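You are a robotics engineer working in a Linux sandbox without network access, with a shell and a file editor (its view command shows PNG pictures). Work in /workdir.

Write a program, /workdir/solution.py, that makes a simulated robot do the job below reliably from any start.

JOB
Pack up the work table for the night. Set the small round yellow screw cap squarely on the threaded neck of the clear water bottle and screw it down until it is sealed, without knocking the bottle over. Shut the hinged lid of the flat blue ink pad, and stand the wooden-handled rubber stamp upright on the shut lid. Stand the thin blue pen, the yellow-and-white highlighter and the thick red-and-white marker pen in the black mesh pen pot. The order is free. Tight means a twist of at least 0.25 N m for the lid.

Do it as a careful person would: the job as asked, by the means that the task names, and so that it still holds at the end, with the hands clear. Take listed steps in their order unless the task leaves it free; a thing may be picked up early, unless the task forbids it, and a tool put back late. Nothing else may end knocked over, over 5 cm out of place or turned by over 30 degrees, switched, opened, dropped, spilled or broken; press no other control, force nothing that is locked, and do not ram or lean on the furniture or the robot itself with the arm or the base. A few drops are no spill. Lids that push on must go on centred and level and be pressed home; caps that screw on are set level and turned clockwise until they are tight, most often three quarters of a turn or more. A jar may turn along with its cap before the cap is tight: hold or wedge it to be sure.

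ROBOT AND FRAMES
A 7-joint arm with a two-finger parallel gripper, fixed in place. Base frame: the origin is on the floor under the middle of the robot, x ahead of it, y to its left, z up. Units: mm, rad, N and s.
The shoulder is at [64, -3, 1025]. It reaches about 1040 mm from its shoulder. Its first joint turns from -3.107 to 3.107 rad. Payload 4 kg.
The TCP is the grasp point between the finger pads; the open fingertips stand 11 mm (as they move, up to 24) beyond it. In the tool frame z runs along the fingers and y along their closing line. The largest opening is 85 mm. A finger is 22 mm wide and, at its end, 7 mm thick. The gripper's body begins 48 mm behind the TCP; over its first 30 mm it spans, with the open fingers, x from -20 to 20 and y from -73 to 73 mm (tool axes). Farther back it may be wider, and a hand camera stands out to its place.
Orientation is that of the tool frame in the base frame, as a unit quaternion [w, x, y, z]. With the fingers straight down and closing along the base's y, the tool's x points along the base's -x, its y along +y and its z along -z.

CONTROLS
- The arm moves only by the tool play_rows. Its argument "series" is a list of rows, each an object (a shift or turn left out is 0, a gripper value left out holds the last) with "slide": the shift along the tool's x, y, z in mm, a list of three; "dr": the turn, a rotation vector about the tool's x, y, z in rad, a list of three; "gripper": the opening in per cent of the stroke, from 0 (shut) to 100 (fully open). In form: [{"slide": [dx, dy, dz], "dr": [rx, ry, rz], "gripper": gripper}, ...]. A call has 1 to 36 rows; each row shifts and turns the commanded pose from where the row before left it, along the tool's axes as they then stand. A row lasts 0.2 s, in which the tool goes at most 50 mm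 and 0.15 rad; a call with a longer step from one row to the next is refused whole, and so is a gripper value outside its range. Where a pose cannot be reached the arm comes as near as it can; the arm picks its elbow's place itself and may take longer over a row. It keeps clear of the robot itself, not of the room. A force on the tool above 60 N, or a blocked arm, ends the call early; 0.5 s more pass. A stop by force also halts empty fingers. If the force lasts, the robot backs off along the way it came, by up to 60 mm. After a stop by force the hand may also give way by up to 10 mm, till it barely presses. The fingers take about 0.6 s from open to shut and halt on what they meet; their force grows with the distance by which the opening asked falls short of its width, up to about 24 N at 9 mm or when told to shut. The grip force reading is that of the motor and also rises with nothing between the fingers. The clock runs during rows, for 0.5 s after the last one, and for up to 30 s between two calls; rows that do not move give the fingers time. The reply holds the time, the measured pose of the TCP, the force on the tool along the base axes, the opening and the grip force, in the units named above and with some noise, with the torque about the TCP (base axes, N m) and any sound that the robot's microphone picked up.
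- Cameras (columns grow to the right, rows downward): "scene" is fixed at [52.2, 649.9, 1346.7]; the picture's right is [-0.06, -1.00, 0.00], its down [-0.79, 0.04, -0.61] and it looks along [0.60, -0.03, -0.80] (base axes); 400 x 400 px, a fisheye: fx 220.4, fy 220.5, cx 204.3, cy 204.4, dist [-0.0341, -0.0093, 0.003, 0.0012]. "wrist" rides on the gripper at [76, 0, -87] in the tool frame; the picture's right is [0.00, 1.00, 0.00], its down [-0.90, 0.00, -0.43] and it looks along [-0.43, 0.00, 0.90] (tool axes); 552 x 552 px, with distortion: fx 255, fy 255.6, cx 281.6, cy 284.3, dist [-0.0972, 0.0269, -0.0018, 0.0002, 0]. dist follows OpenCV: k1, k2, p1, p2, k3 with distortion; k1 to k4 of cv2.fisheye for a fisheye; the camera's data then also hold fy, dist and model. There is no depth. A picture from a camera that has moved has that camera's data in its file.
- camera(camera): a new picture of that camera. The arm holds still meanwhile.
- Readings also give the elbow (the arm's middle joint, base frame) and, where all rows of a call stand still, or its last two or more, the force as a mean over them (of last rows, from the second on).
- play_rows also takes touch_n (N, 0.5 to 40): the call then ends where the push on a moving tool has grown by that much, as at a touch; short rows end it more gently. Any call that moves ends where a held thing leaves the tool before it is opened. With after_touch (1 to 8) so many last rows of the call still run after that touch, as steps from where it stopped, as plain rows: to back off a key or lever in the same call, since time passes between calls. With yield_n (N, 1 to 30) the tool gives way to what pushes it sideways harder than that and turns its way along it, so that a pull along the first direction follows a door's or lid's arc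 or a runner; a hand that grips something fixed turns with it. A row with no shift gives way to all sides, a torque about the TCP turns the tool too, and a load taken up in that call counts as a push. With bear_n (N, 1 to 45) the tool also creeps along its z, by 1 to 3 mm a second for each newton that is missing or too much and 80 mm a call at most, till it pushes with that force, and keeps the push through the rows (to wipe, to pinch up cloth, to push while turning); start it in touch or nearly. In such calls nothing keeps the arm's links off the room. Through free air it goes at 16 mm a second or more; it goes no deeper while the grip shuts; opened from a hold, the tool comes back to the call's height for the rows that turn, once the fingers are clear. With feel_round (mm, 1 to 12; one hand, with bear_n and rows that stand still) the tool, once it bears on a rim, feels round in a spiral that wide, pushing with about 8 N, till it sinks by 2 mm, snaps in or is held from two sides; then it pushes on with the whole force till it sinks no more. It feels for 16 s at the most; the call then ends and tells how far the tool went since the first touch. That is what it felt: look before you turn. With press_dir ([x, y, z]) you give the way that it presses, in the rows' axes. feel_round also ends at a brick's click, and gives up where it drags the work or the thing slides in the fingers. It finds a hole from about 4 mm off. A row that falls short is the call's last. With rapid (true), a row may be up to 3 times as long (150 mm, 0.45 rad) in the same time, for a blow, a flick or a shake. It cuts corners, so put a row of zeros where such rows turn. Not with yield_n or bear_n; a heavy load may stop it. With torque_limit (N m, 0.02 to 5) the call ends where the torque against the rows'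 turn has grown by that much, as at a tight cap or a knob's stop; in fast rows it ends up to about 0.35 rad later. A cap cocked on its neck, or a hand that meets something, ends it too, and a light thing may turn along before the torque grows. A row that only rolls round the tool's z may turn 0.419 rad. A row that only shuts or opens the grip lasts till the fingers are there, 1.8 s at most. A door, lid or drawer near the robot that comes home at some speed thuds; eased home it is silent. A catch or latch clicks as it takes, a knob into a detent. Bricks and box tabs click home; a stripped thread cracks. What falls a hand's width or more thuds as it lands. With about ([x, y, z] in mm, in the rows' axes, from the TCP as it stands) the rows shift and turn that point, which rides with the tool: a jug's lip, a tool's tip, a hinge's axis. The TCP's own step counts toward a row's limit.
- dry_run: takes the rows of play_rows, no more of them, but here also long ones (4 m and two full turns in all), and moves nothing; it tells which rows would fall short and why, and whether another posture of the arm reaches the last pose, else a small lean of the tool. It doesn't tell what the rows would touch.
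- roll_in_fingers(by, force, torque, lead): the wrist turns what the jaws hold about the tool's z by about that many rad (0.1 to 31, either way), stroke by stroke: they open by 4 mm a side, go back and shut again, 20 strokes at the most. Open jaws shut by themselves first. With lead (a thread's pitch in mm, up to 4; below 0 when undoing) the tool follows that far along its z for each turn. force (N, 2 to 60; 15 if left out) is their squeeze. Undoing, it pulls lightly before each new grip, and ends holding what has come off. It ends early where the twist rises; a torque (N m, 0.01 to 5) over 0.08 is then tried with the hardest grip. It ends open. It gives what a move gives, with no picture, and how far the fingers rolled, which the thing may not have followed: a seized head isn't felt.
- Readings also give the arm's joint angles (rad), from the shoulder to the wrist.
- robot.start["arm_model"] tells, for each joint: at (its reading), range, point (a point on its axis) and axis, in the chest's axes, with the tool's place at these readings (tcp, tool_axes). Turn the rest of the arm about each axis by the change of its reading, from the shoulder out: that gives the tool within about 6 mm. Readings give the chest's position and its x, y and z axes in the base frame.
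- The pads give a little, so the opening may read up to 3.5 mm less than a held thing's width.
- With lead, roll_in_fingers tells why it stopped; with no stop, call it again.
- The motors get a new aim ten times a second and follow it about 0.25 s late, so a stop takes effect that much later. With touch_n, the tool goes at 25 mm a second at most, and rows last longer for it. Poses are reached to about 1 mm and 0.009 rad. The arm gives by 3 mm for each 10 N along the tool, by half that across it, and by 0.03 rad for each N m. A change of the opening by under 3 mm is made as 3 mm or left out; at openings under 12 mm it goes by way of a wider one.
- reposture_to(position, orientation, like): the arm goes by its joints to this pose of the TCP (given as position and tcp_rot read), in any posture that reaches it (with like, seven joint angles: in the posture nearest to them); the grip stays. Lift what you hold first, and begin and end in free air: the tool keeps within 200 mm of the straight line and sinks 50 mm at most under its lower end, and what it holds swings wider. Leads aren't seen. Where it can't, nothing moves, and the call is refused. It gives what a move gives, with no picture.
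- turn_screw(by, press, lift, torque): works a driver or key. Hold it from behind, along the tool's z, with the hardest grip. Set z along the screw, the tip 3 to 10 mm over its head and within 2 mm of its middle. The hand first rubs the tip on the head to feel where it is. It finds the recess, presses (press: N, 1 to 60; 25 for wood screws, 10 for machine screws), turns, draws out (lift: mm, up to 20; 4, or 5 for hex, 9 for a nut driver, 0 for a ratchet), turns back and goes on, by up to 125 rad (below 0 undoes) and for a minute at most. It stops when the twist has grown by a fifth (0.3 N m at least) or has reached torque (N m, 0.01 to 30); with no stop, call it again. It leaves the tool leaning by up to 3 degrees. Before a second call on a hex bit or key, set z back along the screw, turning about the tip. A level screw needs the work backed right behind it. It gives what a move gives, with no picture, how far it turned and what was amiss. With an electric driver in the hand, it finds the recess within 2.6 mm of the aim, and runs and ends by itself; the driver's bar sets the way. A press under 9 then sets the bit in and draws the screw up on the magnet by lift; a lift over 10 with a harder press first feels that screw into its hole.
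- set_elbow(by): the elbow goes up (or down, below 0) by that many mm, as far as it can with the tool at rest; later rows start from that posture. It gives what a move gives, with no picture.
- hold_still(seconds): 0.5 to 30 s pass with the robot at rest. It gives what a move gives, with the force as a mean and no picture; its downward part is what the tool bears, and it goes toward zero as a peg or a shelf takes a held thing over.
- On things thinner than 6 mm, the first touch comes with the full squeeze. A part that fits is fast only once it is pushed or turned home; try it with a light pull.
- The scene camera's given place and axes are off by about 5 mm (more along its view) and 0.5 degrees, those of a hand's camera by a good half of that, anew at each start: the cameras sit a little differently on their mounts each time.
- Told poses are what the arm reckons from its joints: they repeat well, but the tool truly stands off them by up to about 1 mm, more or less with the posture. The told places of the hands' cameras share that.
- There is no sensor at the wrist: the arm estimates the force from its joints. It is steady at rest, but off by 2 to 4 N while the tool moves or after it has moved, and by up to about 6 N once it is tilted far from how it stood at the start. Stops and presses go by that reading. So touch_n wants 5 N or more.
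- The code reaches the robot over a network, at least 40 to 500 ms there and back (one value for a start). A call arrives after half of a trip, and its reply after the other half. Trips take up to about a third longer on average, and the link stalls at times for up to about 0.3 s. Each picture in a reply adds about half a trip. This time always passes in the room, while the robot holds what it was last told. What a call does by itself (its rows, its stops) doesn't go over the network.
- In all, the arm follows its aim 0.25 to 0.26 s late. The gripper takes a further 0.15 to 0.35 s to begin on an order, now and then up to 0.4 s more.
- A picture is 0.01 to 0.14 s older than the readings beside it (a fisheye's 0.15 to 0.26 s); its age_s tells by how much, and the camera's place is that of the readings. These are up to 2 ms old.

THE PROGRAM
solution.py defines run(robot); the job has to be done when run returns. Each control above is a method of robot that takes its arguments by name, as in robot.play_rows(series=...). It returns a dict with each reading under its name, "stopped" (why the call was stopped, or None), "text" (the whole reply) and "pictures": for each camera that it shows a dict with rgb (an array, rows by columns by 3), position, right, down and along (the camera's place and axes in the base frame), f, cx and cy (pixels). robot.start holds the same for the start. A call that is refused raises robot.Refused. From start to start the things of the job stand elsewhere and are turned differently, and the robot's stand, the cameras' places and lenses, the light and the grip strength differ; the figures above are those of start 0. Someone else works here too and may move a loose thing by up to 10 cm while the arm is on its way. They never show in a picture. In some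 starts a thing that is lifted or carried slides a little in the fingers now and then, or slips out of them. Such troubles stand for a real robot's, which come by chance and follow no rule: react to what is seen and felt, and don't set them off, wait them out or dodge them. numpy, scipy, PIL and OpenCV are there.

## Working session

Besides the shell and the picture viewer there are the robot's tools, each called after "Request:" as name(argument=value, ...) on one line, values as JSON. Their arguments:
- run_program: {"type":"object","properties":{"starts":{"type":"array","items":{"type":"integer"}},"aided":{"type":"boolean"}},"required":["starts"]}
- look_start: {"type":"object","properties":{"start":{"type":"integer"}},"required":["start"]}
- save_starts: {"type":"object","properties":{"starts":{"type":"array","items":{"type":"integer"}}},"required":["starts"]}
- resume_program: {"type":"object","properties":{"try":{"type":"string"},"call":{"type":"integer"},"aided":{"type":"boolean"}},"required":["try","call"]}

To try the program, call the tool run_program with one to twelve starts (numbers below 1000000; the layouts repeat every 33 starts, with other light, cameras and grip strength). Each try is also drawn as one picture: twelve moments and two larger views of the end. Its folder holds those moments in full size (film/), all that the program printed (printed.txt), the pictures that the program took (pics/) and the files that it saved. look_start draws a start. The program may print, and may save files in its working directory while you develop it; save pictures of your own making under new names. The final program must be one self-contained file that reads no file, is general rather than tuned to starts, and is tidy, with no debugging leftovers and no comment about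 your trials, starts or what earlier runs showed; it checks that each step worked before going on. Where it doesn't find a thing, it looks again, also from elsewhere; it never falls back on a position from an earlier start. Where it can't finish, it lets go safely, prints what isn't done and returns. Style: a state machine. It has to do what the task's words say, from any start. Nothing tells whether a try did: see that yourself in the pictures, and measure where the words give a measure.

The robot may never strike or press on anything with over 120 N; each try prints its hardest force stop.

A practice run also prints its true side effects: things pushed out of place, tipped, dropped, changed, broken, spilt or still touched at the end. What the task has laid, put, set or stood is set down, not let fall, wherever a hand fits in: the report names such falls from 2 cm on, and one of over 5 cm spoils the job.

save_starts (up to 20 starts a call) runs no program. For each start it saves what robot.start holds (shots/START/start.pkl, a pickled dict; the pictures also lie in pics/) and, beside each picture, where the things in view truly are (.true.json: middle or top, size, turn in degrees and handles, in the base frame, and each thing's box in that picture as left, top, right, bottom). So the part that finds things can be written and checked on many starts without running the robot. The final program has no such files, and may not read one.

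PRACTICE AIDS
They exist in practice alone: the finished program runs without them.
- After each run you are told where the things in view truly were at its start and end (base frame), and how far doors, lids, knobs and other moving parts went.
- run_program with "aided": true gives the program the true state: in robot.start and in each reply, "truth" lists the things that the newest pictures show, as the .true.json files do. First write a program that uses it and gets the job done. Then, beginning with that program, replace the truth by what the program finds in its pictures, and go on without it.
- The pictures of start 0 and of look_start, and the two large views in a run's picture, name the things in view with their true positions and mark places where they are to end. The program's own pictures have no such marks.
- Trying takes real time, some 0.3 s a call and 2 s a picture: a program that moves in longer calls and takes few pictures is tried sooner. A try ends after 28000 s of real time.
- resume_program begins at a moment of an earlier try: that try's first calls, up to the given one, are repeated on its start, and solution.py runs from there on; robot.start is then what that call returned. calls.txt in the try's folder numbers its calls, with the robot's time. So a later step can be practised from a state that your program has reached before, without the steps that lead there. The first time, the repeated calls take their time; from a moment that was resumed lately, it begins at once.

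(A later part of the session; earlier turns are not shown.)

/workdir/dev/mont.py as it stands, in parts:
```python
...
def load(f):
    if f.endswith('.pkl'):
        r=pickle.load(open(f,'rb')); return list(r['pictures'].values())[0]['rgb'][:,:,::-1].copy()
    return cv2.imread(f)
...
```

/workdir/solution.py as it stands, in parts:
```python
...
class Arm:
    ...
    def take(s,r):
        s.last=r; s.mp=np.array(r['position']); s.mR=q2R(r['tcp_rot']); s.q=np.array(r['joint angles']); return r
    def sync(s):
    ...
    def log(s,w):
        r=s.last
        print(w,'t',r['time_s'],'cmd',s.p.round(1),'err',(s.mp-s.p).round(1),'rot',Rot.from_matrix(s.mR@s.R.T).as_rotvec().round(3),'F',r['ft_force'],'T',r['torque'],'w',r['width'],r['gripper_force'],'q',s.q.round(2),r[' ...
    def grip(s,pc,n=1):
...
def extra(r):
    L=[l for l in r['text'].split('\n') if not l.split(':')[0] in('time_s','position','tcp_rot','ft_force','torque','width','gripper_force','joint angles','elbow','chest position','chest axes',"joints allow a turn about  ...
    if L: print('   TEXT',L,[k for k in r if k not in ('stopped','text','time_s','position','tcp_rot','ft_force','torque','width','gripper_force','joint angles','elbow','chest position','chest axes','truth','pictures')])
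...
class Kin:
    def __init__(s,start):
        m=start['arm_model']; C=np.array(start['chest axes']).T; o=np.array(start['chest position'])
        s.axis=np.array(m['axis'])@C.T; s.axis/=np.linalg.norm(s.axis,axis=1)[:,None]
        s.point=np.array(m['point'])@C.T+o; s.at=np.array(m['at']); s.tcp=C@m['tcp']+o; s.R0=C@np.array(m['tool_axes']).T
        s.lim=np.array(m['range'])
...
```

Request:
run_program(starts=[0])

```text
start 0: the program ran to its end; ended at 99 s after 33 calls; force stops 0; side effects: none; picture: runs/011_start0/film.png
truly, at the start (base frame, mm): water bottle middle [493.0, 371.0, 886.0], turned -116.0 degrees; ink pad lid middle [422.0, 533.0, 822.0], turned to 110.0 degrees (shut 0.0, open 180.0); rubber stamp middle [625.0, 166.0, 817.0], turned 84.0 degrees; ink pad middle [466.0, 503.0, 786.0], turned 56.0 degrees; pen middle [316.0, -127.0, 785.0], turned -84.0 degrees; pen pot middle [725.0, 264.0, 829.0], turned -51.0 degrees; highlighter middle [490.0, -47.0, 788.0], turned 0.0 degrees; marker pen middle [391.0, -101.0, 789.0], turned 0.0 degrees; lid middle [460.0, 250.0, 786.0], turned -90.0 degrees
truly, at the end (base frame, mm): water bottle middle [493.0, 371.0, 886.0], turned -116.0 degrees; ink pad lid middle [422.0, 533.0, 822.0], turned to 110.0 degrees (shut 0.0, open 180.0); rubber stamp middle [625.0, 166.0, 817.0], turned 84.0 degrees; ink pad middle [466.0, 503.0, 786.0], turned 56.0 degrees; pen middle [316.0, -127.0, 785.0], turned -84.0 degrees; pen pot middle [725.0, 264.0, 829.0], turned -51.0 degrees; highlighter middle [490.0, -47.0, 788.0], turned 0.0 degrees; marker pen middle [391.0, -101.0, 789.0], turned 0.0 degrees; index card middle [605.0, -300.0, 780.0], turned -85.0 degrees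; right table drawer middle [498.0, -495.0, 657.0], slid to 0.0 (shut 0.0, open 330.0); history book cover middle [686.0, -494.0, 803.0], turned to -0.0 degrees (shut 0.0, open 180.0); book middle [685.0, -499.0, 791.0], turned -97.0 degrees; index card middle [705.0, -295.0, 780.0], turned -93.0 degrees; grammar book cover middle [709.0, -714.0, 809.0], turned to -0.0 degrees (shut 0.0, open 180.0); marker pen cap middle [392.0, -49.0, 789.0], turned 0.0 degrees; book middle [710.0, -718.0, 794.0], turned -84.0 degrees
truly, parts that move: ink pad lid turns from 0 (shut) to 180 (open) degrees: 110 at the start, 110 to 110 on the way, 110 at the end; kitchen scale tare button slides from 0 (shut) to 2 (open) mm: -0 at the start, -0 to -0 on the way, -0 at the end; history book cover turns from 0 (shut) to 180 (open) degrees: -0 at the start, -0 to -0 on the way, -0 at the end; right table drawer slides from 0 (shut) to 330 (open) mm: 0 at the start, 0 to 0 on the way, 0 at the end; grammar book cover turns from 0 (shut) to 180 (open) degrees: -0 at the start, -0 to -0 on the way, -0 at the end
as the tool got
TOUCH tilt -1.05 [ 399.3 -449.9  812.7] tip model 801.3290041623801
move t 71.6 cmd [ 400. -450.  950.] err [-0.6  0.5  0.1] rot [ 0.001 -0.001  0.004] F [-0.4, 1.3, -4.2] T [-0.69, 0.24, 0.23] w 25.3 0.0 q [-0.46  0.57  0.05  2.05  1.71  0.84  0.6 ] 
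dt 9.9 dq 3.14 e 0.0000 like [-0.49  0.58  0.    2.05  1.71  0.88 -2.54] got [-0.5   0.58 -0.01  2.05  1.72  0.89 -2.54] [-0.2 -0.1 -0.1] [-0.003 -0.001 -0.003] fk [-0.3 -0.1  0.5]
grip t 82.3 cmd [ 399.8 -450.1  949.9] err [-0.1 -0.1 -0.1] rot [0. 0. 0.] F [0.2, 1.4, -2.5] T [-0.44, 0.24, -0.12] w 25.3 0.0 q [-0.5   0.58 -0.01  2.05  1.72  0.89 -2.54] 
move t 83.3 cmd [ 400. -450.  900.] err [-0.2  0.7  0.1] rot [ 0.001 -0.     0.004] F [0.1, 1.1, -2.7] T [-0.6, 0.2, 0.29] w 25.3 0.0 q [-0.5   0.7  -0.01  2.07  1.84  0.92 -2.73] 
move STOP t 88.3 cmd [ 400.2 -450.3  801.2] err [0. 0. 0.] rot [0. 0. 0.] F [-0.4, 0.9, -2.0] T [-0.55, 0.15, 0.33] w 25.3 0.1 q [-0.5   0.96 -0.    2.05  2.    0.99 -3.  ] stopped in row 22: the force on the tool changed by as much as was asked; the commanded pose now lies on the row's line, as far along as the tool got
TOUCH tilt 1.05 [ 400.2 -450.3  801.2] tip model 801.3290041623801
move t 89.7 cmd [ 400. -450.  950.] err [-0.1 -0.3  0.4] rot [ 0.004 -0.001  0.002] F [-1.2, 1.6, -3.0] T [-0.71, 0.02, 0.27] w 25.3 0.0 q [-0.5   0.57 -0.    2.05  1.72  0.87 -2.54] 
dt 1.8 dq 0.32 e 0.0000 like [-0.42  0.74  0.    2.12  1.91  1.19 -2.86] got [-0.42  0.74  0.    2.12  1.91  1.19 -2.87] [-0.2 -0.5 -0.1] [ 0.005 -0.003  0.002] fk [ 0.3 -0.   0.4]
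grip t 92.3 cmd [ 399.8 -450.5  949.9] err [-0.1  0.  -0.1] rot [-0.002 -0.     0.002] F [-0.8, 0.5, -3.6] T [-0.66, 0.32, 0.25] w 25.3 0.0 q [-0.42  0.74  0.    2.12  1.91  1.19 -2.87] 
move t 93.3 cmd [ 400. -450.  900.] err [0.3 0.6 0.1] rot [-0.005  0.005 -0.004] F [-0.7, 1.0, -3.0] T [-0.74, 0.35, 0.41] w 25.3 0.0 q [-0.42  0.88  0.    2.1   1.94  1.24 -2.98] 
move STOP t 97.9 cmd [ 399.8 -451.3  808. ] err [0. 0. 0.] rot [0. 0. 0.] F [-0.4, 1.6, -2.0] T [-0.42, 0.39, 0.32] w 25.3 0.1 q [-0.61  1.15 -0.24  2.03  2.05  1.5  -3.05] stopped in row 20: the force on the tool changed by as much as was asked; the commanded pose now lies on the row's line, as far along as the tool got
TOUCH tilt 1.3 [ 399.8 -451.3  808. ] tip model 796.9361284517485
move t 99.3 cmd [ 400. -450.  950.] err [-0.6  1.2  0.9] rot [ 0.002 -0.001 -0.001] F [-1.0, 1.2, -3.3] T [-0.6, 0.23, 0.27] w 25.3 0.0 q [-0.64  0.77 -0.3   2.11  1.93  1.38 -2.79]
```

```bash
cd /workdir; grep -v "^move\|^grip" runs/011_start0/printed.txt | cut -c1-230
```

```text
[[6.0200e+01 1.3000e+00 2.0696e+03]] [[[-1. -0. -0.]
  [ 0. -1. -0.]
  [-0. -0.  1.]]] [[[ 6.0100e+01 -1.0000e-01  8.9650e+02]
  [ 6.0100e+01 -5.5000e+00  1.0249e+03]
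  [ 6.0100e+01 -1.1800e+01  1.2353e+03]
  [ 6.0100e+01 -5.5000e+00  1.4457e+03]
  [ 6.0200e+01  9.0000e-01  1.6541e+03]
  [ 6.0100e+01  1.0000e+00  1.7601e+03]
  [ 6.0100e+01  1.3000e+00  1.9276e+03]]] [[[ 0.  0.  1.]
  [ 0.  1.  0.]
  [ 0. -0. -1.]
  [ 0.  1.  0.]
  [ 0.  0. -1.]
  [ 0.  1.  0.]
  [ 0.  0. -1.]]]
dt 7.2 dq 2.25 e 0.0000 like [ 0.26  0.06  0.    1.48  0.01  1.4  -0.06] got [ 0.27  0.06  0.01  1.48  0.01  1.4  -0.06] [-0.1  0.   0. ] [-0.004  0.     0.001] fk [0.2 0.5 0.2]
dt 5.6 dq 1.66 e 0.0000 like [-0.73 -0.05  0.    2.33  0.47 -0.26 -0.4 ] got [-0.63 -0.06  0.09  2.33  0.45 -0.25 -0.38] [-0.3  0.3  0. ] [ 0.003  0.005 -0.001] fk [ 0.2 -0.6  0.3]
dt 9.6 dq 3.04 e 0.0000 like [-0.66  0.44  0.    1.13 -0.    1.58  2.66] got [-0.67  0.44 -0.02  1.12  0.01  1.58  2.65] [ 0.  -0.3 -0.1] [ 0.001 -0.003 -0.004] fk [ 0.1 -0.3  0.5]
dt 5.7 dq 1.72 e 0.0000 like [-0.93  0.68  0.    1.19 -0.    1.27  0.93] got [-0.92  0.68  0.    1.2  -0.    1.27  0.93] [0.1 0.5 0. ] [-0.002  0.     0.004] fk [-0.1  0.1  0.6]
TOUCH tilt 0 [ 399.4 -450.1  803.5] tip model 803.6897800440568
dt 4.2 dq 0.94 e 0.0000 like [-0.72  0.48  0.    1.7   0.62  0.7   1.86] got [-0.73  0.48 -0.01  1.7   0.62  0.7   1.86] [-0.6 -0.2 -0.3] [ 0.004  0.    -0.004] fk [-0.  -0.6  0.5]
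TOUCH tilt -0.52 [ 400.7 -449.8  805.9] tip model 806.0241270008585
dt 2.9 dq 0.69 e 0.0000 like [-0.6   0.48  0.    1.9   1.26  0.67  1.16] got [-0.58  0.48  0.02  1.91  1.25  0.66  1.16] [-0.7  0.3  0.3] [ 0.001 -0.001 -0.002] fk [ 0.1 -0.1 -0. ]
TOUCH tilt -0.79 [ 401.4 -450.7  804.2] tip model 804.4878267094349
dt 2.5 dq 0.56 e 0.0000 like [-0.49  0.58  0.    2.04  1.71  0.88  0.6 ] got [-0.47  0.58  0.03  2.04  1.71  0.87  0.6 ] [ 0.  -0.5  0.1] [-0.001 -0.003 -0.002] fk [ 0.2 -0.5  0.8]
TOUCH tilt -1.05 [ 399.3 -449.9  812.7] tip model 801.3290041623801
dt 9.9 dq 3.14 e 0.0000 like [-0.49  0.58  0.    2.05  1.71  0.88 -2.54] got [-0.5   0.58 -0.01  2.05  1.72  0.89 -2.54] [-0.2 -0.1 -0.1] [-0.003 -0.001 -0.003] fk [-0.3 -0.1  0.5]
TOUCH tilt 1.05 [ 400.2 -450.3  801.2] tip model 801.3290041623801
dt 1.8 dq 0.32 e 0.0000 like [-0.42  0.74  0.    2.12  1.91  1.19 -2.86] got [-0.42  0.74  0.    2.12  1.91  1.19 -2.87] [-0.2 -0.5 -0.1] [ 0.005 -0.003  0.002] fk [ 0.3 -0.   0.4]
TOUCH tilt 1.3 [ 399.8 -451.3  808. ] tip model 796.9361284517485
```

```bash
cd /workdir
mkdir -p src; cat > src/00_head.py <<'E'
"""Pack up the work table: cap on the bottle, stamp on the shut ink pad, pens in the pot.

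The hand camera is calibrated against the table top, and each thing is found by fitting its
shape to the colours in the pictures. A state machine then works through the job: it looks
again just before every grasp and every set-down, and checks each step before it goes on.
Units are mm, rad and N, in the base frame unless a name says otherwise.
"""
import itertools
import math
from dataclasses import dataclass, replace

import cv2
import numpy as np
from scipy.optimize import least_squares, minimize
from scipy.spatial.transform import Rotation

UP = np.array([0.0, 0.0, 1.0])


class Trouble(Exception):
    """A step did not work; the state machine decides what comes next."""


E
cat > src/10_geometry.py <<'E'
# ---------------------------------------------------------------------------- geometry

def turn(vector):
    return Rotation.from_rotvec(vector).as_matrix()


def turn_between(first, second):
    """The rotation vector, in base axes, that takes one orientation to another."""
    return Rotation.from_matrix(second @ np.swapaxes(first, -1, -2)).as_rotvec()


def level(heading):
    """The level unit vector with this heading."""
    return np.array([math.cos(heading), math.sin(heading), 0.0])


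def at_height(place, z):
    return np.array([place[0], place[1], z], float)


def apart(first, second):
    """The level distance between two places."""
    return math.hypot(first[0] - second[0], first[1] - second[1])


def bearing(place):
    return math.atan2(place[1], place[0])


def aimed(heading, tilt=0.0):
    """Fingers down, the camera on the side of heading, the tips leaning that way by tilt."""
    upright = np.column_stack([level(heading), level(heading - math.pi / 2), -UP])
    return upright @ turn([0.0, tilt, 0.0])


@dataclass(frozen=True)
class Pose:
    p: np.ndarray
    R: np.ndarray

    @staticmethod
    def putting(tool_point, place, R):
        """The pose with orientation R that brings a point of the tool to a place."""
        return Pose(np.asarray(place, float) - R @ np.asarray(tool_point, float), R)

    def to_base(self, points):
        return np.asarray(points, float) @ self.R.T + self.p

    def to_tool(self, points):
        return (np.asarray(points, float) - self.p) @ self.R

    def shifted(self, by):
        return Pose(self.p + by, self.R)

    def raised(self, by):
        return self.shifted(by * UP)

    def backed(self, by):
        return self.shifted(-by * self.R[:, 2])

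    def swung(self, vector, about):
        rotation = turn(vector)
        return Pose(about + rotation @ (self.p - about), rotation @ self.R)

    def towards(self, other, share):
        return Pose(self.p + share * (other.p - self.p),
                    turn(share * turn_between(self.R, other.R)) @ self.R)

    def off(self, other):
        """The distance and the angle to another pose."""
        return np.linalg.norm(other.p - self.p), np.linalg.norm(turn_between(self.R, other.R))


E
cat > src/20_arm.py <<'E'
# ---------------------------------------------------------------------------- the arm

STROKE = 85.0
FINGER_HALF_WIDTH = 11.0
PALM = np.array([0.0, 0.0, -48.0])
PALM_HALF_WIDTH = 20.0
HAND_CAMERA = np.array([76.0, 0.0, -87.0])


def fingertip(width):
    """How far the fingertips stand beyond the TCP: they move on an arc as they close."""
    return 11.0 + 0.935 * (math.sqrt(57.15 ** 2 - (width / 2 - 4.9) ** 2) - 43.04)


def lowest_corner(width, tilt):
    """The middle between the two lowest fingertip corners of a leaning hand, in tool axes."""
    side = 0.0 if abs(tilt) < 1e-3 else -math.copysign(FINGER_HALF_WIDTH, tilt)
    return np.array([side, 0.0, fingertip(width)])


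class Kinematics:
    """Forward and inverse kinematics from the robot's own description, for many postures at once."""

    def __init__(self, start):
        model = start["arm_model"]
        chest, origin = np.array(start["chest axes"]).T, np.array(start["chest position"])
        self.axes = np.array(model["axis"]) @ chest.T
        self.axes /= np.linalg.norm(self.axes, axis=1)[:, None]
        self.points = np.array(model["point"]) @ chest.T + origin
        self.readings = np.array(model["at"])
        self.limits = np.array(model["range"])
        self.tcp = chest @ model["tcp"] + origin
        self.tool = chest @ np.array(model["tool_axes"]).T
        tcp, tool, joints, _ = (part[0] for part in self.forward(np.zeros((1, 7))))
        self.straight_tool = tool
        self.shoulder = at_height(joints[0], joints[1, 2])
        self.upper_arm, self.forearm, self.hand = np.diff([*joints[[1, 3, 5], 2], tcp[2]])

    def forward(self, q):
        """The TCP, the tool's axes, and each joint's place and axis."""
        R, shift = np.tile(np.eye(3), (len(q), 1, 1)), np.zeros((len(q), 3))
        joints, axes = [], []
        for i, (axis, point) in enumerate(zip(self.axes, self.points)):
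            joints.append(R @ point + shift)
            axes.append(R @ axis)
            R = R @ turn(np.outer(q[:, i] - self.readings[i], axis))
            shift = joints[-1] - R @ point
        return R @ self.tcp + shift, R @ self.tool, np.stack(joints, 1), np.stack(axes, 1)

    def pose(self, q):
        tcp, tool, _, _ = self.forward(q[None])
        return Pose(tcp[0], tool[0])

    def solve(self, p, R, q, steps, keep_elbow=False):
        """The postures nearest to q that reach the poses, and whether they do so with room to spare."""
        for step in range(steps + 1):
            tcp, tool, joints, axes = self.forward(q)
            error = np.hstack([(p - tcp) / 300.0, turn_between(tool, R)])
            if step == steps:
                break
            J = np.concatenate([np.cross(axes, tcp[:, None] - joints) / 300.0, axes], 2)
            if keep_elbow:
                J[:, 2] = 0.0
            gram = np.swapaxes(J, 1, 2) @ J + 3e-4 * np.eye(6)
            change = (J @ np.linalg.solve(gram, error[..., None]))[..., 0]
            q = q + change * np.minimum(1.0, 0.4 / (np.abs(change).max(1) + 1e-9))[:, None]
        within = ((q > self.limits[:, 0] + 0.1) & (q < self.limits[:, 1] - 0.1)).all(1)
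        return q, within & (q[:, 3] > 0.3) & (np.abs(error).max(1) < 0.004)

    def postures(self, p, R, swivel, flip):
        """Elbow-up postures for the poses; swivel sets the elbow aside, flip (1 or -1) bends the wrist."""
        wrist = p - self.hand * R[:, :, 2] - self.shoulder
        a, b = self.upper_arm, self.forearm
        span = np.clip(np.linalg.norm(wrist, axis=1), a - b + 1.0, a + b - 1.0)
        q = np.zeros((len(p), 7))
        q[:, 2] = swivel
        q[:, 3] = np.arccos((span ** 2 - a ** 2 - b ** 2) / (2 * a * b))
        ahead, rise = b * np.sin(q[:, 3]) * np.cos(swivel), a + b * np.cos(q[:, 3])
        aside = -b * np.sin(q[:, 3]) * np.sin(swivel)
        outward = np.sqrt(np.maximum(wrist[:, 0] ** 2 + wrist[:, 1] ** 2 - aside ** 2, 1.0))
        q[:, 0] = np.arctan2(wrist[:, 1], wrist[:, 0]) - np.arctan2(aside, outward)
        q[:, 1] = np.arctan2(outward, wrist[:, 2]) - np.arctan2(ahead, rise)
        forearm = self.forward(q)[1] @ self.straight_tool.T
        M = np.swapaxes(forearm, 1, 2) @ R @ self.straight_tool.T
        q[:, 4] = -np.arctan2(flip * M[:, 1, 2], flip * M[:, 0, 2])
        q[:, 5] = flip * np.arccos(np.clip(M[:, 2, 2], -1.0, 1.0))
        q[:, 6] = -np.arctan2(flip * M[:, 2, 1], -flip * M[:, 2, 0])
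        return self.solve(p, R, q, 6, keep_elbow=True)


class Arm:
    """The robot's controls in terms of poses. It keeps the readings and the pose last commanded."""

    def __init__(self, robot):
        self.robot = robot
        self.read(robot.start)
        self.aim = self.pose
        self.opening = STROKE

    def read(self, reply):
        w, x, y, z = reply["tcp_rot"]
        self.pose = Pose(np.array(reply["position"]), Rotation.from_quat([x, y, z, w]).as_matrix())
        self.q = np.array(reply["joint angles"])
        self.force = np.array(reply.get("mean force", reply["ft_force"]))
        self.torque = np.array(reply["torque"])
        self.width = reply["width"]
        self.stopped = reply["stopped"]
        note(self, reply)  #DEV

    def play(self, poses, **options):
        """Play one row for each pose; tell whether the call was stopped on the way."""
        for first in range(0, len(poses), 36):
            rows = []
            for pose in poses[first:first + 36]:
                rows.append({"slide": self.aim.to_tool(pose.p).tolist(),
                             "dr": (turn_between(self.aim.R, pose.R) @ self.aim.R).tolist()})
                self.aim = pose
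            self.read(self.robot.play_rows(series=rows, **options))
            if self.stopped:
                self.aim = self.pose
                return True
        return False

    def steps_to(self, goal, step):
        distance, angle = self.aim.off(goal)
        count = max(1, math.ceil(distance / step), math.ceil(angle / 0.1))
        return [self.aim.towards(goal, (i + 1) / count) for i in range(count)]

    def check_arrival(self):
        distance, angle = self.pose.off(self.aim)
        if self.stopped or distance > 5.0 or angle > 0.04:
            self.aim = self.pose
            raise Trouble("the hand did not get where it was sent")

    def move(self, goal, step=25.0):
        """Go in a straight line through free air."""
        self.play(self.steps_to(goal, step))
        self.check_arrival()

    def move_exactly(self, goal, step=25.0):
        self.move(goal, step)
        for _ in range(3):
            if self.pose.off(goal)[0] < 0.7:
                break
            self.aim = self.aim.towards(self.pose, 0.6)
            self.move(goal)

    def withdraw(self, by, step=12.0):
        """Leave a contact by this shift, and take the commanded pose from the readings again."""
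        self.play(self.steps_to(self.aim.shifted(by), step) + [self.aim.shifted(by)])
        self.aim = self.pose

    def feel_to(self, goal, force=6.0, step=3.0):
        """Go gently towards goal; tell whether something was touched on the way."""
        return self.play(self.steps_to(goal, step), touch_n=force)

    def bear(self, force, poses):
        """Go through the poses while pushing straight down."""
        return self.play(poses, bear_n=force, press_dir=(-UP @ self.aim.R).tolist())

    def open_to(self, opening):
        if abs(opening - self.opening) > 0.5:
            rows = [{"gripper": 100.0 * min(opening, STROKE) / STROKE}] * 2
            self.read(self.robot.play_rows(series=rows))
            self.opening = opening

    def shut(self):
        self.open_to(0.0)

    def rest(self, seconds=0.5):
        self.read(self.robot.hold_still(seconds=seconds))

    def take_posture(self, q, pose):
        x, y, z, w = Rotation.from_matrix(pose.R).as_quat().tolist()
        try:
            self.read(self.robot.reposture_to(position=pose.p.tolist(), orientation=[w, x, y, z],
                                              like=q.tolist()))
        except self.robot.Refused as refusal:
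            raise Trouble(f"the arm refused a posture ({refusal})") from None
        self.aim = pose
        self.check_arrival()


E
cat > src/30_planner.py <<'E'
# ---------------------------------------------------------------------------- keeping clear

CLUTTER_HEIGHT = 35.0
UNSEEN_HEIGHT = 250.0
POSSIBLE_SHIFT = 100.0
NO_LOAD = np.zeros((0, 4))


def finger_balls(width):
    """Balls (x, y, z, radius in tool axes) that cover the fingers and their links."""
    tip, half = fingertip(width), width / 2
    one = [(-6, half + 4, tip - 5, 5.5), (6, half + 4, tip - 5, 5.5), (0, half + 5, tip - 18, 11),
           (0, half + 12, tip - 38, 15), (0, half / 2 + 33, -45, 18), (0, 52, -68, 20)]
    return np.array([(x, side * y, z, r) for x, y, z, r in one for side in (-1, 1)])


BODY_BALLS = np.array([(0, 0, -72, 26), (0, 0, -105, 44), (0, 0, -145, 58), (0, 0, -190, 52),
                       (0, 0, -235, 48), (0, 0, -275, 48), (0, 0, -310, 52), (52, 0, -100, 18),
                       (80, -22, -98, 20), (80, 0, -98, 20), (80, 22, -98, 20)], float)


@dataclass
class Plan:
    """A way of doing a step: the poses to go through in straight lines, and the posture to begin in."""
    poses: list
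    cost: float = 0.0
    detail: object = None
    posture: np.ndarray = None
    room: float = 0.0


class Planner:
    """Chooses postures and joint-space routes that keep the arm off the things on the table."""

    def __init__(self, kinematics):
        self.kinematics = kinematics
        self.table = None
        self.random = np.random.default_rng(0)

    def balls(self, q, width, load):
        """The balls of the fingers and their load, then those of the hand's body and the forearm."""
        tcp, tool, joints, _ = self.kinematics.forward(q)
        hand = np.vstack([finger_balls(width), load, BODY_BALLS])
        centres = tcp[:, None] + hand[:, :3] @ np.swapaxes(tool, 1, 2)
        shares = np.array([0.2, 0.4, 0.6, 0.8, 1.0])[:, None]
        forearm = joints[:, None, 5] + shares * (joints[:, None, 3] - joints[:, None, 5])
        return np.hstack([centres, forearm]), np.r_[hand[:, 3], [50.0] * 5], len(hand) - len(BODY_BALLS)

    def room(self, q, width, load, posts, travelling=False):
        """The least gap, in each posture, to the upright cylinders in posts (x, y, radius, top).

        Low clutter counts too; the fingers may come down among it, except while travelling.
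        """
        centres, radii, fingers = self.balls(q, width, load)
        gaps = centres[..., 2] - radii - self.table - CLUTTER_HEIGHT
        if not travelling:
            gaps[:, :fingers] = np.inf
        gaps[:, fingers:] += 0.0 if travelling else 10.0
        for x, y, radius, top in posts:
            beside = np.hypot(centres[..., 0] - x, centres[..., 1] - y) - radius
            above = centres[..., 2] - top
            outside = np.hypot(np.maximum(beside, 0.0), np.maximum(above, 0.0))
            gaps = np.minimum(gaps, outside + np.minimum(np.maximum(beside, above), 0.0) - radii)
        return gaps.min(1)

    def rank(self, plans, width, posts, load=NO_LOAD, q_now=None, least_room=4.0):
        """The plans that can be carried out, with their postures, the best first."""
        variants = [(swivel, flip) for swivel in (0.0, -0.7, 0.7) for flip in (1.0, -1.0)]
        swivel, flip = np.tile(variants, (len(plans), 1)).T
        which = np.repeat(np.arange(len(plans)), len(variants))
        p = np.array([[pose.p for pose in plan.poses] for plan in plans])
        R = np.array([[pose.R for pose in plan.poses] for plan in plans])
        first, good = self.kinematics.postures(p[which, 0], R[which, 0], swivel, flip)
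        q, room, strain = first, np.full(len(first), np.inf), np.zeros(len(first))
        for i in range(p.shape[1]):
            which, first, q, room, strain = (part[good] for part in (which, first, q, room, strain))
            if not len(q):
                return []
            q, good = self.kinematics.solve(p[which, i], R[which, i], q, 4)
            room = np.minimum(room, self.room(q, width, load, posts))
            good &= (room > least_room) & (np.abs(q[:, 5]) > 0.2)
            near_limit = np.maximum(np.abs(q) - self.kinematics.limits[:, 1] + 0.45, 0.0).sum(1)
            near_singular = np.maximum(0.6 - np.abs(q[:, [3, 5]]), 0.0).sum(1)
            strain = np.maximum(strain, 3.0 * near_limit + 2.0 * near_singular)
        cost = strain + 0.5 * np.abs(first[:, 2]) + 4.0 * np.exp(-room / 15.0)
        if q_now is not None:
            cost += 0.25 * np.abs(first - q_now).max(1)
        ranked = [replace(plans[which[i]], cost=plans[which[i]].cost + cost[i], posture=first[i], room=room[i])
                  for i in np.flatnonzero(good)]
        return sorted(ranked, key=lambda plan: plan.cost)

    def lifted(self, q, by):
        """A posture like q with the hand higher, drawn in as far as the arm's reach demands."""
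        pose = self.kinematics.pose(q)
        inward = np.outer(np.arange(0.0, 201.0, 40.0), -level(bearing(pose.p)))
        count = len(inward)
        found, good = self.kinematics.solve(pose.p + by * UP + inward, np.tile(pose.R, (count, 1, 1)),
                                            np.tile(q, (count, 1)), 12, keep_elbow=True)
        return found[np.argmax(good)] if good.any() else None

    @staticmethod
    def between(first, second, step=0.03):
        return np.linspace(first, second, 2 + int(np.abs(second - first).max() / step))

    def route_cost(self, stops, width, load, posts, margin):
        """Time on the way, plus a price for passing low where a thing may have been moved to."""
        q = np.vstack([self.between(a, b) for a, b in zip(stops, stops[1:])])
        room = self.room(q, width, load, posts, travelling=True)
        walked = np.r_[0.0, np.cumsum(np.abs(np.diff(q, axis=0)).max(1))]
        wanted = np.minimum(margin, np.minimum(room[0] - 3.0 + 40.0 * walked,
                                               room[-1] - 3.0 + 40.0 * (walked[-1] - walked)))
        if (room < wanted).any():
            return np.inf
        widened = [(x, y, radius + POSSIBLE_SHIFT, top) for x, y, radius, top in posts]
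        exposed = np.clip(1.0 - self.room(q, width, load, widened, travelling=True) / 15.0, 0.0, 4.0)
        path = np.linalg.norm(np.diff(self.kinematics.forward(q)[0], axis=0), axis=1)
        return walked[-1] + 0.15 * len(stops) + 0.004 * (exposed[1:] * path).sum()

    def route(self, start, goal, width, load, posts):
        """The postures to stop at on a free way from start to goal, each a short hop from the last."""
        rises = [[[]] + [[q] for q in (self.lifted(end, by) for by in (90.0, 180.0, 270.0)) if q is not None]
                 for end in (start, goal)]
        ways = [[start, *up, *down, goal] for up, down in itertools.product(*rises)]
        for margin in (30.0, 30.0, 20.0, 12.0):
            costs = [self.route_cost(stops, width, load, posts, margin) for stops in ways]
            if min(costs) < np.inf:
                stops = ways[int(np.argmin(costs))]
                return [q for a, b in zip(stops, stops[1:]) for q in self.hops(a, b)]
            ways = [[start, *rises[0][self.random.integers(len(rises[0]))], self.detour(start, goal),
                     *rises[1][self.random.integers(len(rises[1]))], goal] for _ in range(40)]
        raise Trouble("there is no free way for the arm")

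    def detour(self, start, goal):
        """A random posture between two others, with the arm drawn up."""
        q = start + self.random.uniform(0.2, 0.8) * (goal - start) + self.random.normal(0.0, 0.2, 7)
        q[1], q[3] = self.random.uniform(-0.1, 0.4), self.random.uniform(0.9, 1.7)
        return np.clip(q, self.kinematics.limits[:, 0] + 0.15, self.kinematics.limits[:, 1] - 0.15)

    def hops(self, start, goal):
        """Split a joint move until the TCP stays near a straight line in each part, as the arm requires."""
        path = self.kinematics.forward(self.between(start, goal, 0.1))[0]
        bulge = np.linalg.norm(path - np.linspace(path[0], path[-1], len(path)), axis=1).max()
        if bulge < 120.0 and path[:, 2].min() > min(path[0, 2], path[-1, 2]) - 25.0:
            return [goal]
        middle = (start + goal) / 2
        return self.hops(start, middle) + self.hops(middle, goal)


E
cat > dev/debug.py <<'E'
# ---- development only
import pickle, os
DEV = {"n": 0, "t": 0.0, "truth": {}, "quiet": False}
def note(arm, reply):
    DEV["t"] = reply.get("time_s", DEV["t"])
    take_truth(reply)
    if reply.get("stopped") and "as much as was asked" not in reply["stopped"]: say("STOPPED", reply["stopped"])
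    if "out of reach" in reply["text"]: say("REACH", [l for l in reply["text"].split("\n") if "out of reach" in l])
def take_truth(reply):
    tr = reply.get("truth")
    if tr:
        DEV["fresh"] = {t["name"]: t for t in tr}
        DEV["truth"].update(DEV["fresh"])
def say(*a):
    if DEV["quiet"]: return
    def f(v):
        if isinstance(v, np.ndarray): return np.array2string(v.round(2 if np.abs(v).max() < 10 else 1), separator=",", suppress_small=True, max_line_width=200).replace(" ", "") if v.size else "[]"
        if isinstance(v, (float, np.floating)): return "%.2f" % v
        return str(v)
    print("[%.0f]" % DEV["t"], *[f(v) for v in a], flush=True)
def keep(reply, arm, tag=""):
    take_truth(reply)
    DEV["n"] += 1
    pic = dict(list(reply["pictures"].values())[0])
    pic["png"] = cv2.imencode(".png", pic.pop("rgb"))[1]
    pickle.dump({"pic": pic, "p": arm.pose.p, "R": arm.pose.R, "q": arm.q, "width": arm.width, "t": DEV["t"], "truth": dict(DEV["truth"]),
                 "fresh": list(DEV.get("fresh", {})), "tag": tag}, open("v%03d_%s.pkl" % (DEV["n"], tag.replace(" ", "_")), "wb"))
E
cat > dev/build.py <<'E'
import glob,sys,re
final='final' in sys.argv
extra=[a for a in sys.argv[1:] if a.endswith('.py')]
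parts=[open(f).read() for f in sorted(glob.glob('/workdir/src/*.py'))]
s=''.join(parts)
if final: s=''.join(l for l in s.splitlines(True) if not l.rstrip().endswith('#DEV'))
else: s+='\n\n'+open('/workdir/dev/debug.py').read()+''.join('\n\n'+open(f).read() for f in extra)
out='/workdir/solution.py' if 'lib' not in sys.argv else '/workdir/dev/sol.py'
open(out,'w').write(s.rstrip('\n')+'\n'); compile(s,'solution.py','exec'); print('built',out,len(s.splitlines()),'lines')
E
cat > dev/e2.py <<'E'
SURVEY = [((400, -80, 1290), 0.0, 0.3), ((400, 200, 1290), 0.2, 0.3), ((340, 470, 1290), 0.5, 0.3),
          ((520, 330, 1230), 1.9, 0.0), ((620, 220, 1270), 0.3, 0.5), ((580, 60, 1230), -1.3, 0.0)]
def run(robot):
    arm=Arm(robot); K=Kinematics(robot.start); P=Planner(K); P.table=1000.0
    for cam,h,t in SURVEY:
        pose=Pose.putting(HAND_CAMERA,cam,aimed(h,t))
        plan=P.rank([Plan([pose])],85,[],q_now=arm.q)[0]
        for q in P.route(arm.q,plan.posture,85,NO_LOAD,[]): arm.take_posture(q,K.pose(q))
        keep(robot.camera(camera='wrist'),arm,'survey')
E
python3 dev/build.py lib dev/e2.py; cd dev; python3 - <<'E'
from sol import *
import time
for s in (0,1,2,10,12):
    st=pickle.load(open(f'../shots/{s}/start.pkl','rb'))
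    K=Kinematics(st); P=Planner(K); P.table=1000.0; q=np.array(st['joint angles']); t0=time.time(); tot=0
    for cam,h,t in SURVEY:
        pose=Pose.putting(HAND_CAMERA,cam,aimed(h,t))
        plans=P.rank([Plan([pose])],85,[],q_now=q); plan=plans[0]
        r=P.route(q,plan.posture,85,NO_LOAD,[]); 
        for x in r: tot+=abs(x-q).max(); q=x
        if s==0: print(len(plans),plan.posture.round(2),pose.p.round(),len(r))
    print(s,tot,time.time()-t0)
E
cd ..; python3 dev/build.py dev/e2.py
```

```text
built /workdir/dev/sol.py 467 lines
4 [-0.38 -0.23  0.    1.65 -0.11  1.44  0.38] [ 353.  -80. 1184.] 1
4 [ 0.7  -0.11  0.    1.56  0.14  1.42 -0.5 ] [ 354.  191. 1184.] 1
5 [ 1.19  0.3   0.    1.1   0.19  1.51 -0.68] [ 299.  448. 1184.] 1
5 [ 0.49  0.63  0.    0.66 -0.    1.85  1.41] [ 545.  258. 1143.] 1
4 [ 0.4   0.28  0.    1.3   0.06  1.07 -0.12] [ 596.  213. 1157.] 1
5 [ 0.26  0.52  0.    0.85 -0.    1.77 -1.56] [ 560.  133. 1143.] 1
0 8.452595813851834 0.15772676467895508
1 9.092028971685009 0.15309882164001465
2 9.82429270225631 0.15441370010375977
10 9.344682537139061 0.14744257926940918
12 9.554510607451205 0.15199041366577148
built /workdir/solution.py 467 lines
```

```bash
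cd /workdir && ls -la . src dev runs && cat dev/build.py dev/debug.py dev/e2.py
```

```text
.:
total 64
drwxr-xr-x  8 agent agent  4096 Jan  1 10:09 .
drwxr-xr-x 22 root  root   4096 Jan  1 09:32 ..
drwxr-xr-x  2 agent agent  4096 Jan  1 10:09 dev
drwxr-xr-x  2 agent agent  4096 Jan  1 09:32 pics
drwxr-xr-x 11 agent agent  4096 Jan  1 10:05 runs
drwxr-xr-x 35 agent agent  4096 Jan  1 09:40 shots
-rw-r--r--  1 agent agent 21338 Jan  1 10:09 solution.py
drwxr-xr-x  2 agent agent  4096 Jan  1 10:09 src
drwxr-xr-x  3 agent agent  4096 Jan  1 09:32 start0
-rw-r--r--  1 agent agent   584 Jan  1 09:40 tab.py

dev:
total 60
drwxr-xr-x 2 agent agent  4096 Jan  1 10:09 .
drwxr-xr-x 8 agent agent  4096 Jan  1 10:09 ..
-rw-r--r-- 1 agent agent  3654 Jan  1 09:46 base.py
-rw-r--r-- 1 agent agent   572 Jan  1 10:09 build.py
-rw-r--r-- 1 agent agent  1420 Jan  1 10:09 debug.py
-rw-r--r-- 1 agent agent  1202 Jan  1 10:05 e1.py
-rw-r--r-- 1 agent agent   576 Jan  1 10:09 e2.py
-rw-r--r-- 1 agent agent  1279 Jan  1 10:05 kin.py
-rw-r--r-- 1 agent agent   588 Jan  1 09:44 mont.py
-rw-r--r-- 1 agent agent 21338 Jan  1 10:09 sol.py

runs:
total 44
drwxr-xr-x 11 agent agent 4096 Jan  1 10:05 .
drwxr-xr-x  8 agent agent 4096 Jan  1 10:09 ..
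drwxr-xr-x  4 agent agent 4096 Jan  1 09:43 003_start0
drwxr-xr-x  4 agent agent 4096 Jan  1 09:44 004_start0
drwxr-xr-x  4 agent agent 4096 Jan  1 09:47 005_start0
drwxr-xr-x  4 agent agent 4096 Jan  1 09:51 006_start0
drwxr-xr-x  4 agent agent 4096 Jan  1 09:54 007_start0
drwxr-xr-x  4 agent agent 4096 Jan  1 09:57 008_start0
drwxr-xr-x  4 agent agent 4096 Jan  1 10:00 009_start0
drwxr-xr-x  4 agent agent 4096 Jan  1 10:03 010_start0
drwxr-xr-x  4 agent agent 4096 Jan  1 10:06 011_start0

src:
total 32
drwxr-xr-x 2 agent agent 4096 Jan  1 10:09 .
drwxr-xr-x 8 agent agent 4096 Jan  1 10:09 ..
-rw-r--r-- 1 agent agent  776 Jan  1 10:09 00_head.py
-rw-r--r-- 1 agent agent 2229 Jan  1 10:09 10_geometry.py
-rw-r--r-- 1 agent agent 8170 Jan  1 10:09 20_arm.py
-rw-r--r-- 1 agent agent 8163 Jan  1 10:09 30_planner.py
import glob,sys,re
final='final' in sys.argv
extra=[a for a in sys.argv[1:] if a.endswith('.py')]
parts=[open(f).read() for f in sorted(glob.glob('/workdir/src/*.py'))]
s=''.join(parts)
if final: s=''.join(l for l in s.splitlines(True) if not l.rstrip().endswith('#DEV'))
else: s+='\n\n'+open('/workdir/dev/debug.py').read()+''.join('\n\n'+open(f).read() for f in extra)
out='/workdir/solution.py' if 'lib' not in sys.argv else '/workdir/dev/sol.py'
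open(out,'w').write(s.rstrip('\n')+'\n'); compile(s,'solution.py','exec'); print('built',out,len(s.splitlines()),'lines')
# ---- development only
import pickle, os
DEV = {"n": 0, "t": 0.0, "truth": {}, "quiet": False}
def note(arm, reply):
    DEV["t"] = reply.get("time_s", DEV["t"])
    take_truth(reply)
    if reply.get("stopped") and "as much as was asked" not in reply["stopped"]: say("STOPPED", reply["stopped"])
    if "out of reach" in reply["text"]: say("REACH", [l for l in reply["text"].split("\n") if "out of reach" in l])
def take_truth(reply):
    tr = reply.get("truth")
    if tr:
        DEV["fresh"] = {t["name"]: t for t in tr}
        DEV["truth"].update(DEV["fresh"])
def say(*a):
    if DEV["quiet"]: return
    def f(v):
        if isinstance(v, np.ndarray): return np.array2string(v.round(2 if np.abs(v).max() < 10 else 1), separator=",", suppress_small=True, max_line_width=200).replace(" ", "") if v.size else "[]"
        if isinstance(v, (float, np.floating)): return "%.2f" % v
        return str(v)
    print("[%.0f]" % DEV["t"], *[f(v) for v in a], flush=True)
def keep(reply, arm, tag=""):
    take_truth(reply)
    DEV["n"] += 1
    pic = dict(list(reply["pictures"].values())[0])
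    pic["png"] = cv2.imencode(".png", pic.pop("rgb"))[1]
    pickle.dump({"pic": pic, "p": arm.pose.p, "R": arm.pose.R, "q": arm.q, "width": arm.width, "t": DEV["t"], "truth": dict(DEV["truth"]),
                 "fresh": list(DEV.get("fresh", {})), "tag": tag}, open("v%03d_%s.pkl" % (DEV["n"], tag.replace(" ", "_")), "wb"))
SURVEY = [((400, -80, 1290), 0.0, 0.3), ((400, 200, 1290), 0.2, 0.3), ((340, 470, 1290), 0.5, 0.3),
          ((520, 330, 1230), 1.9, 0.0), ((620, 220, 1270), 0.3, 0.5), ((580, 60, 1230), -1.3, 0.0)]
def run(robot):
    arm=Arm(robot); K=Kinematics(robot.start); P=Planner(K); P.table=1000.0
    for cam,h,t in SURVEY:
        pose=Pose.putting(HAND_CAMERA,cam,aimed(h,t))
        plan=P.rank([Plan([pose])],85,[],q_now=arm.q)[0]
        for q in P.route(arm.q,plan.posture,85,NO_LOAD,[]): arm.take_posture(q,K.pose(q))
        keep(robot.camera(camera='wrist'),arm,'survey')
```

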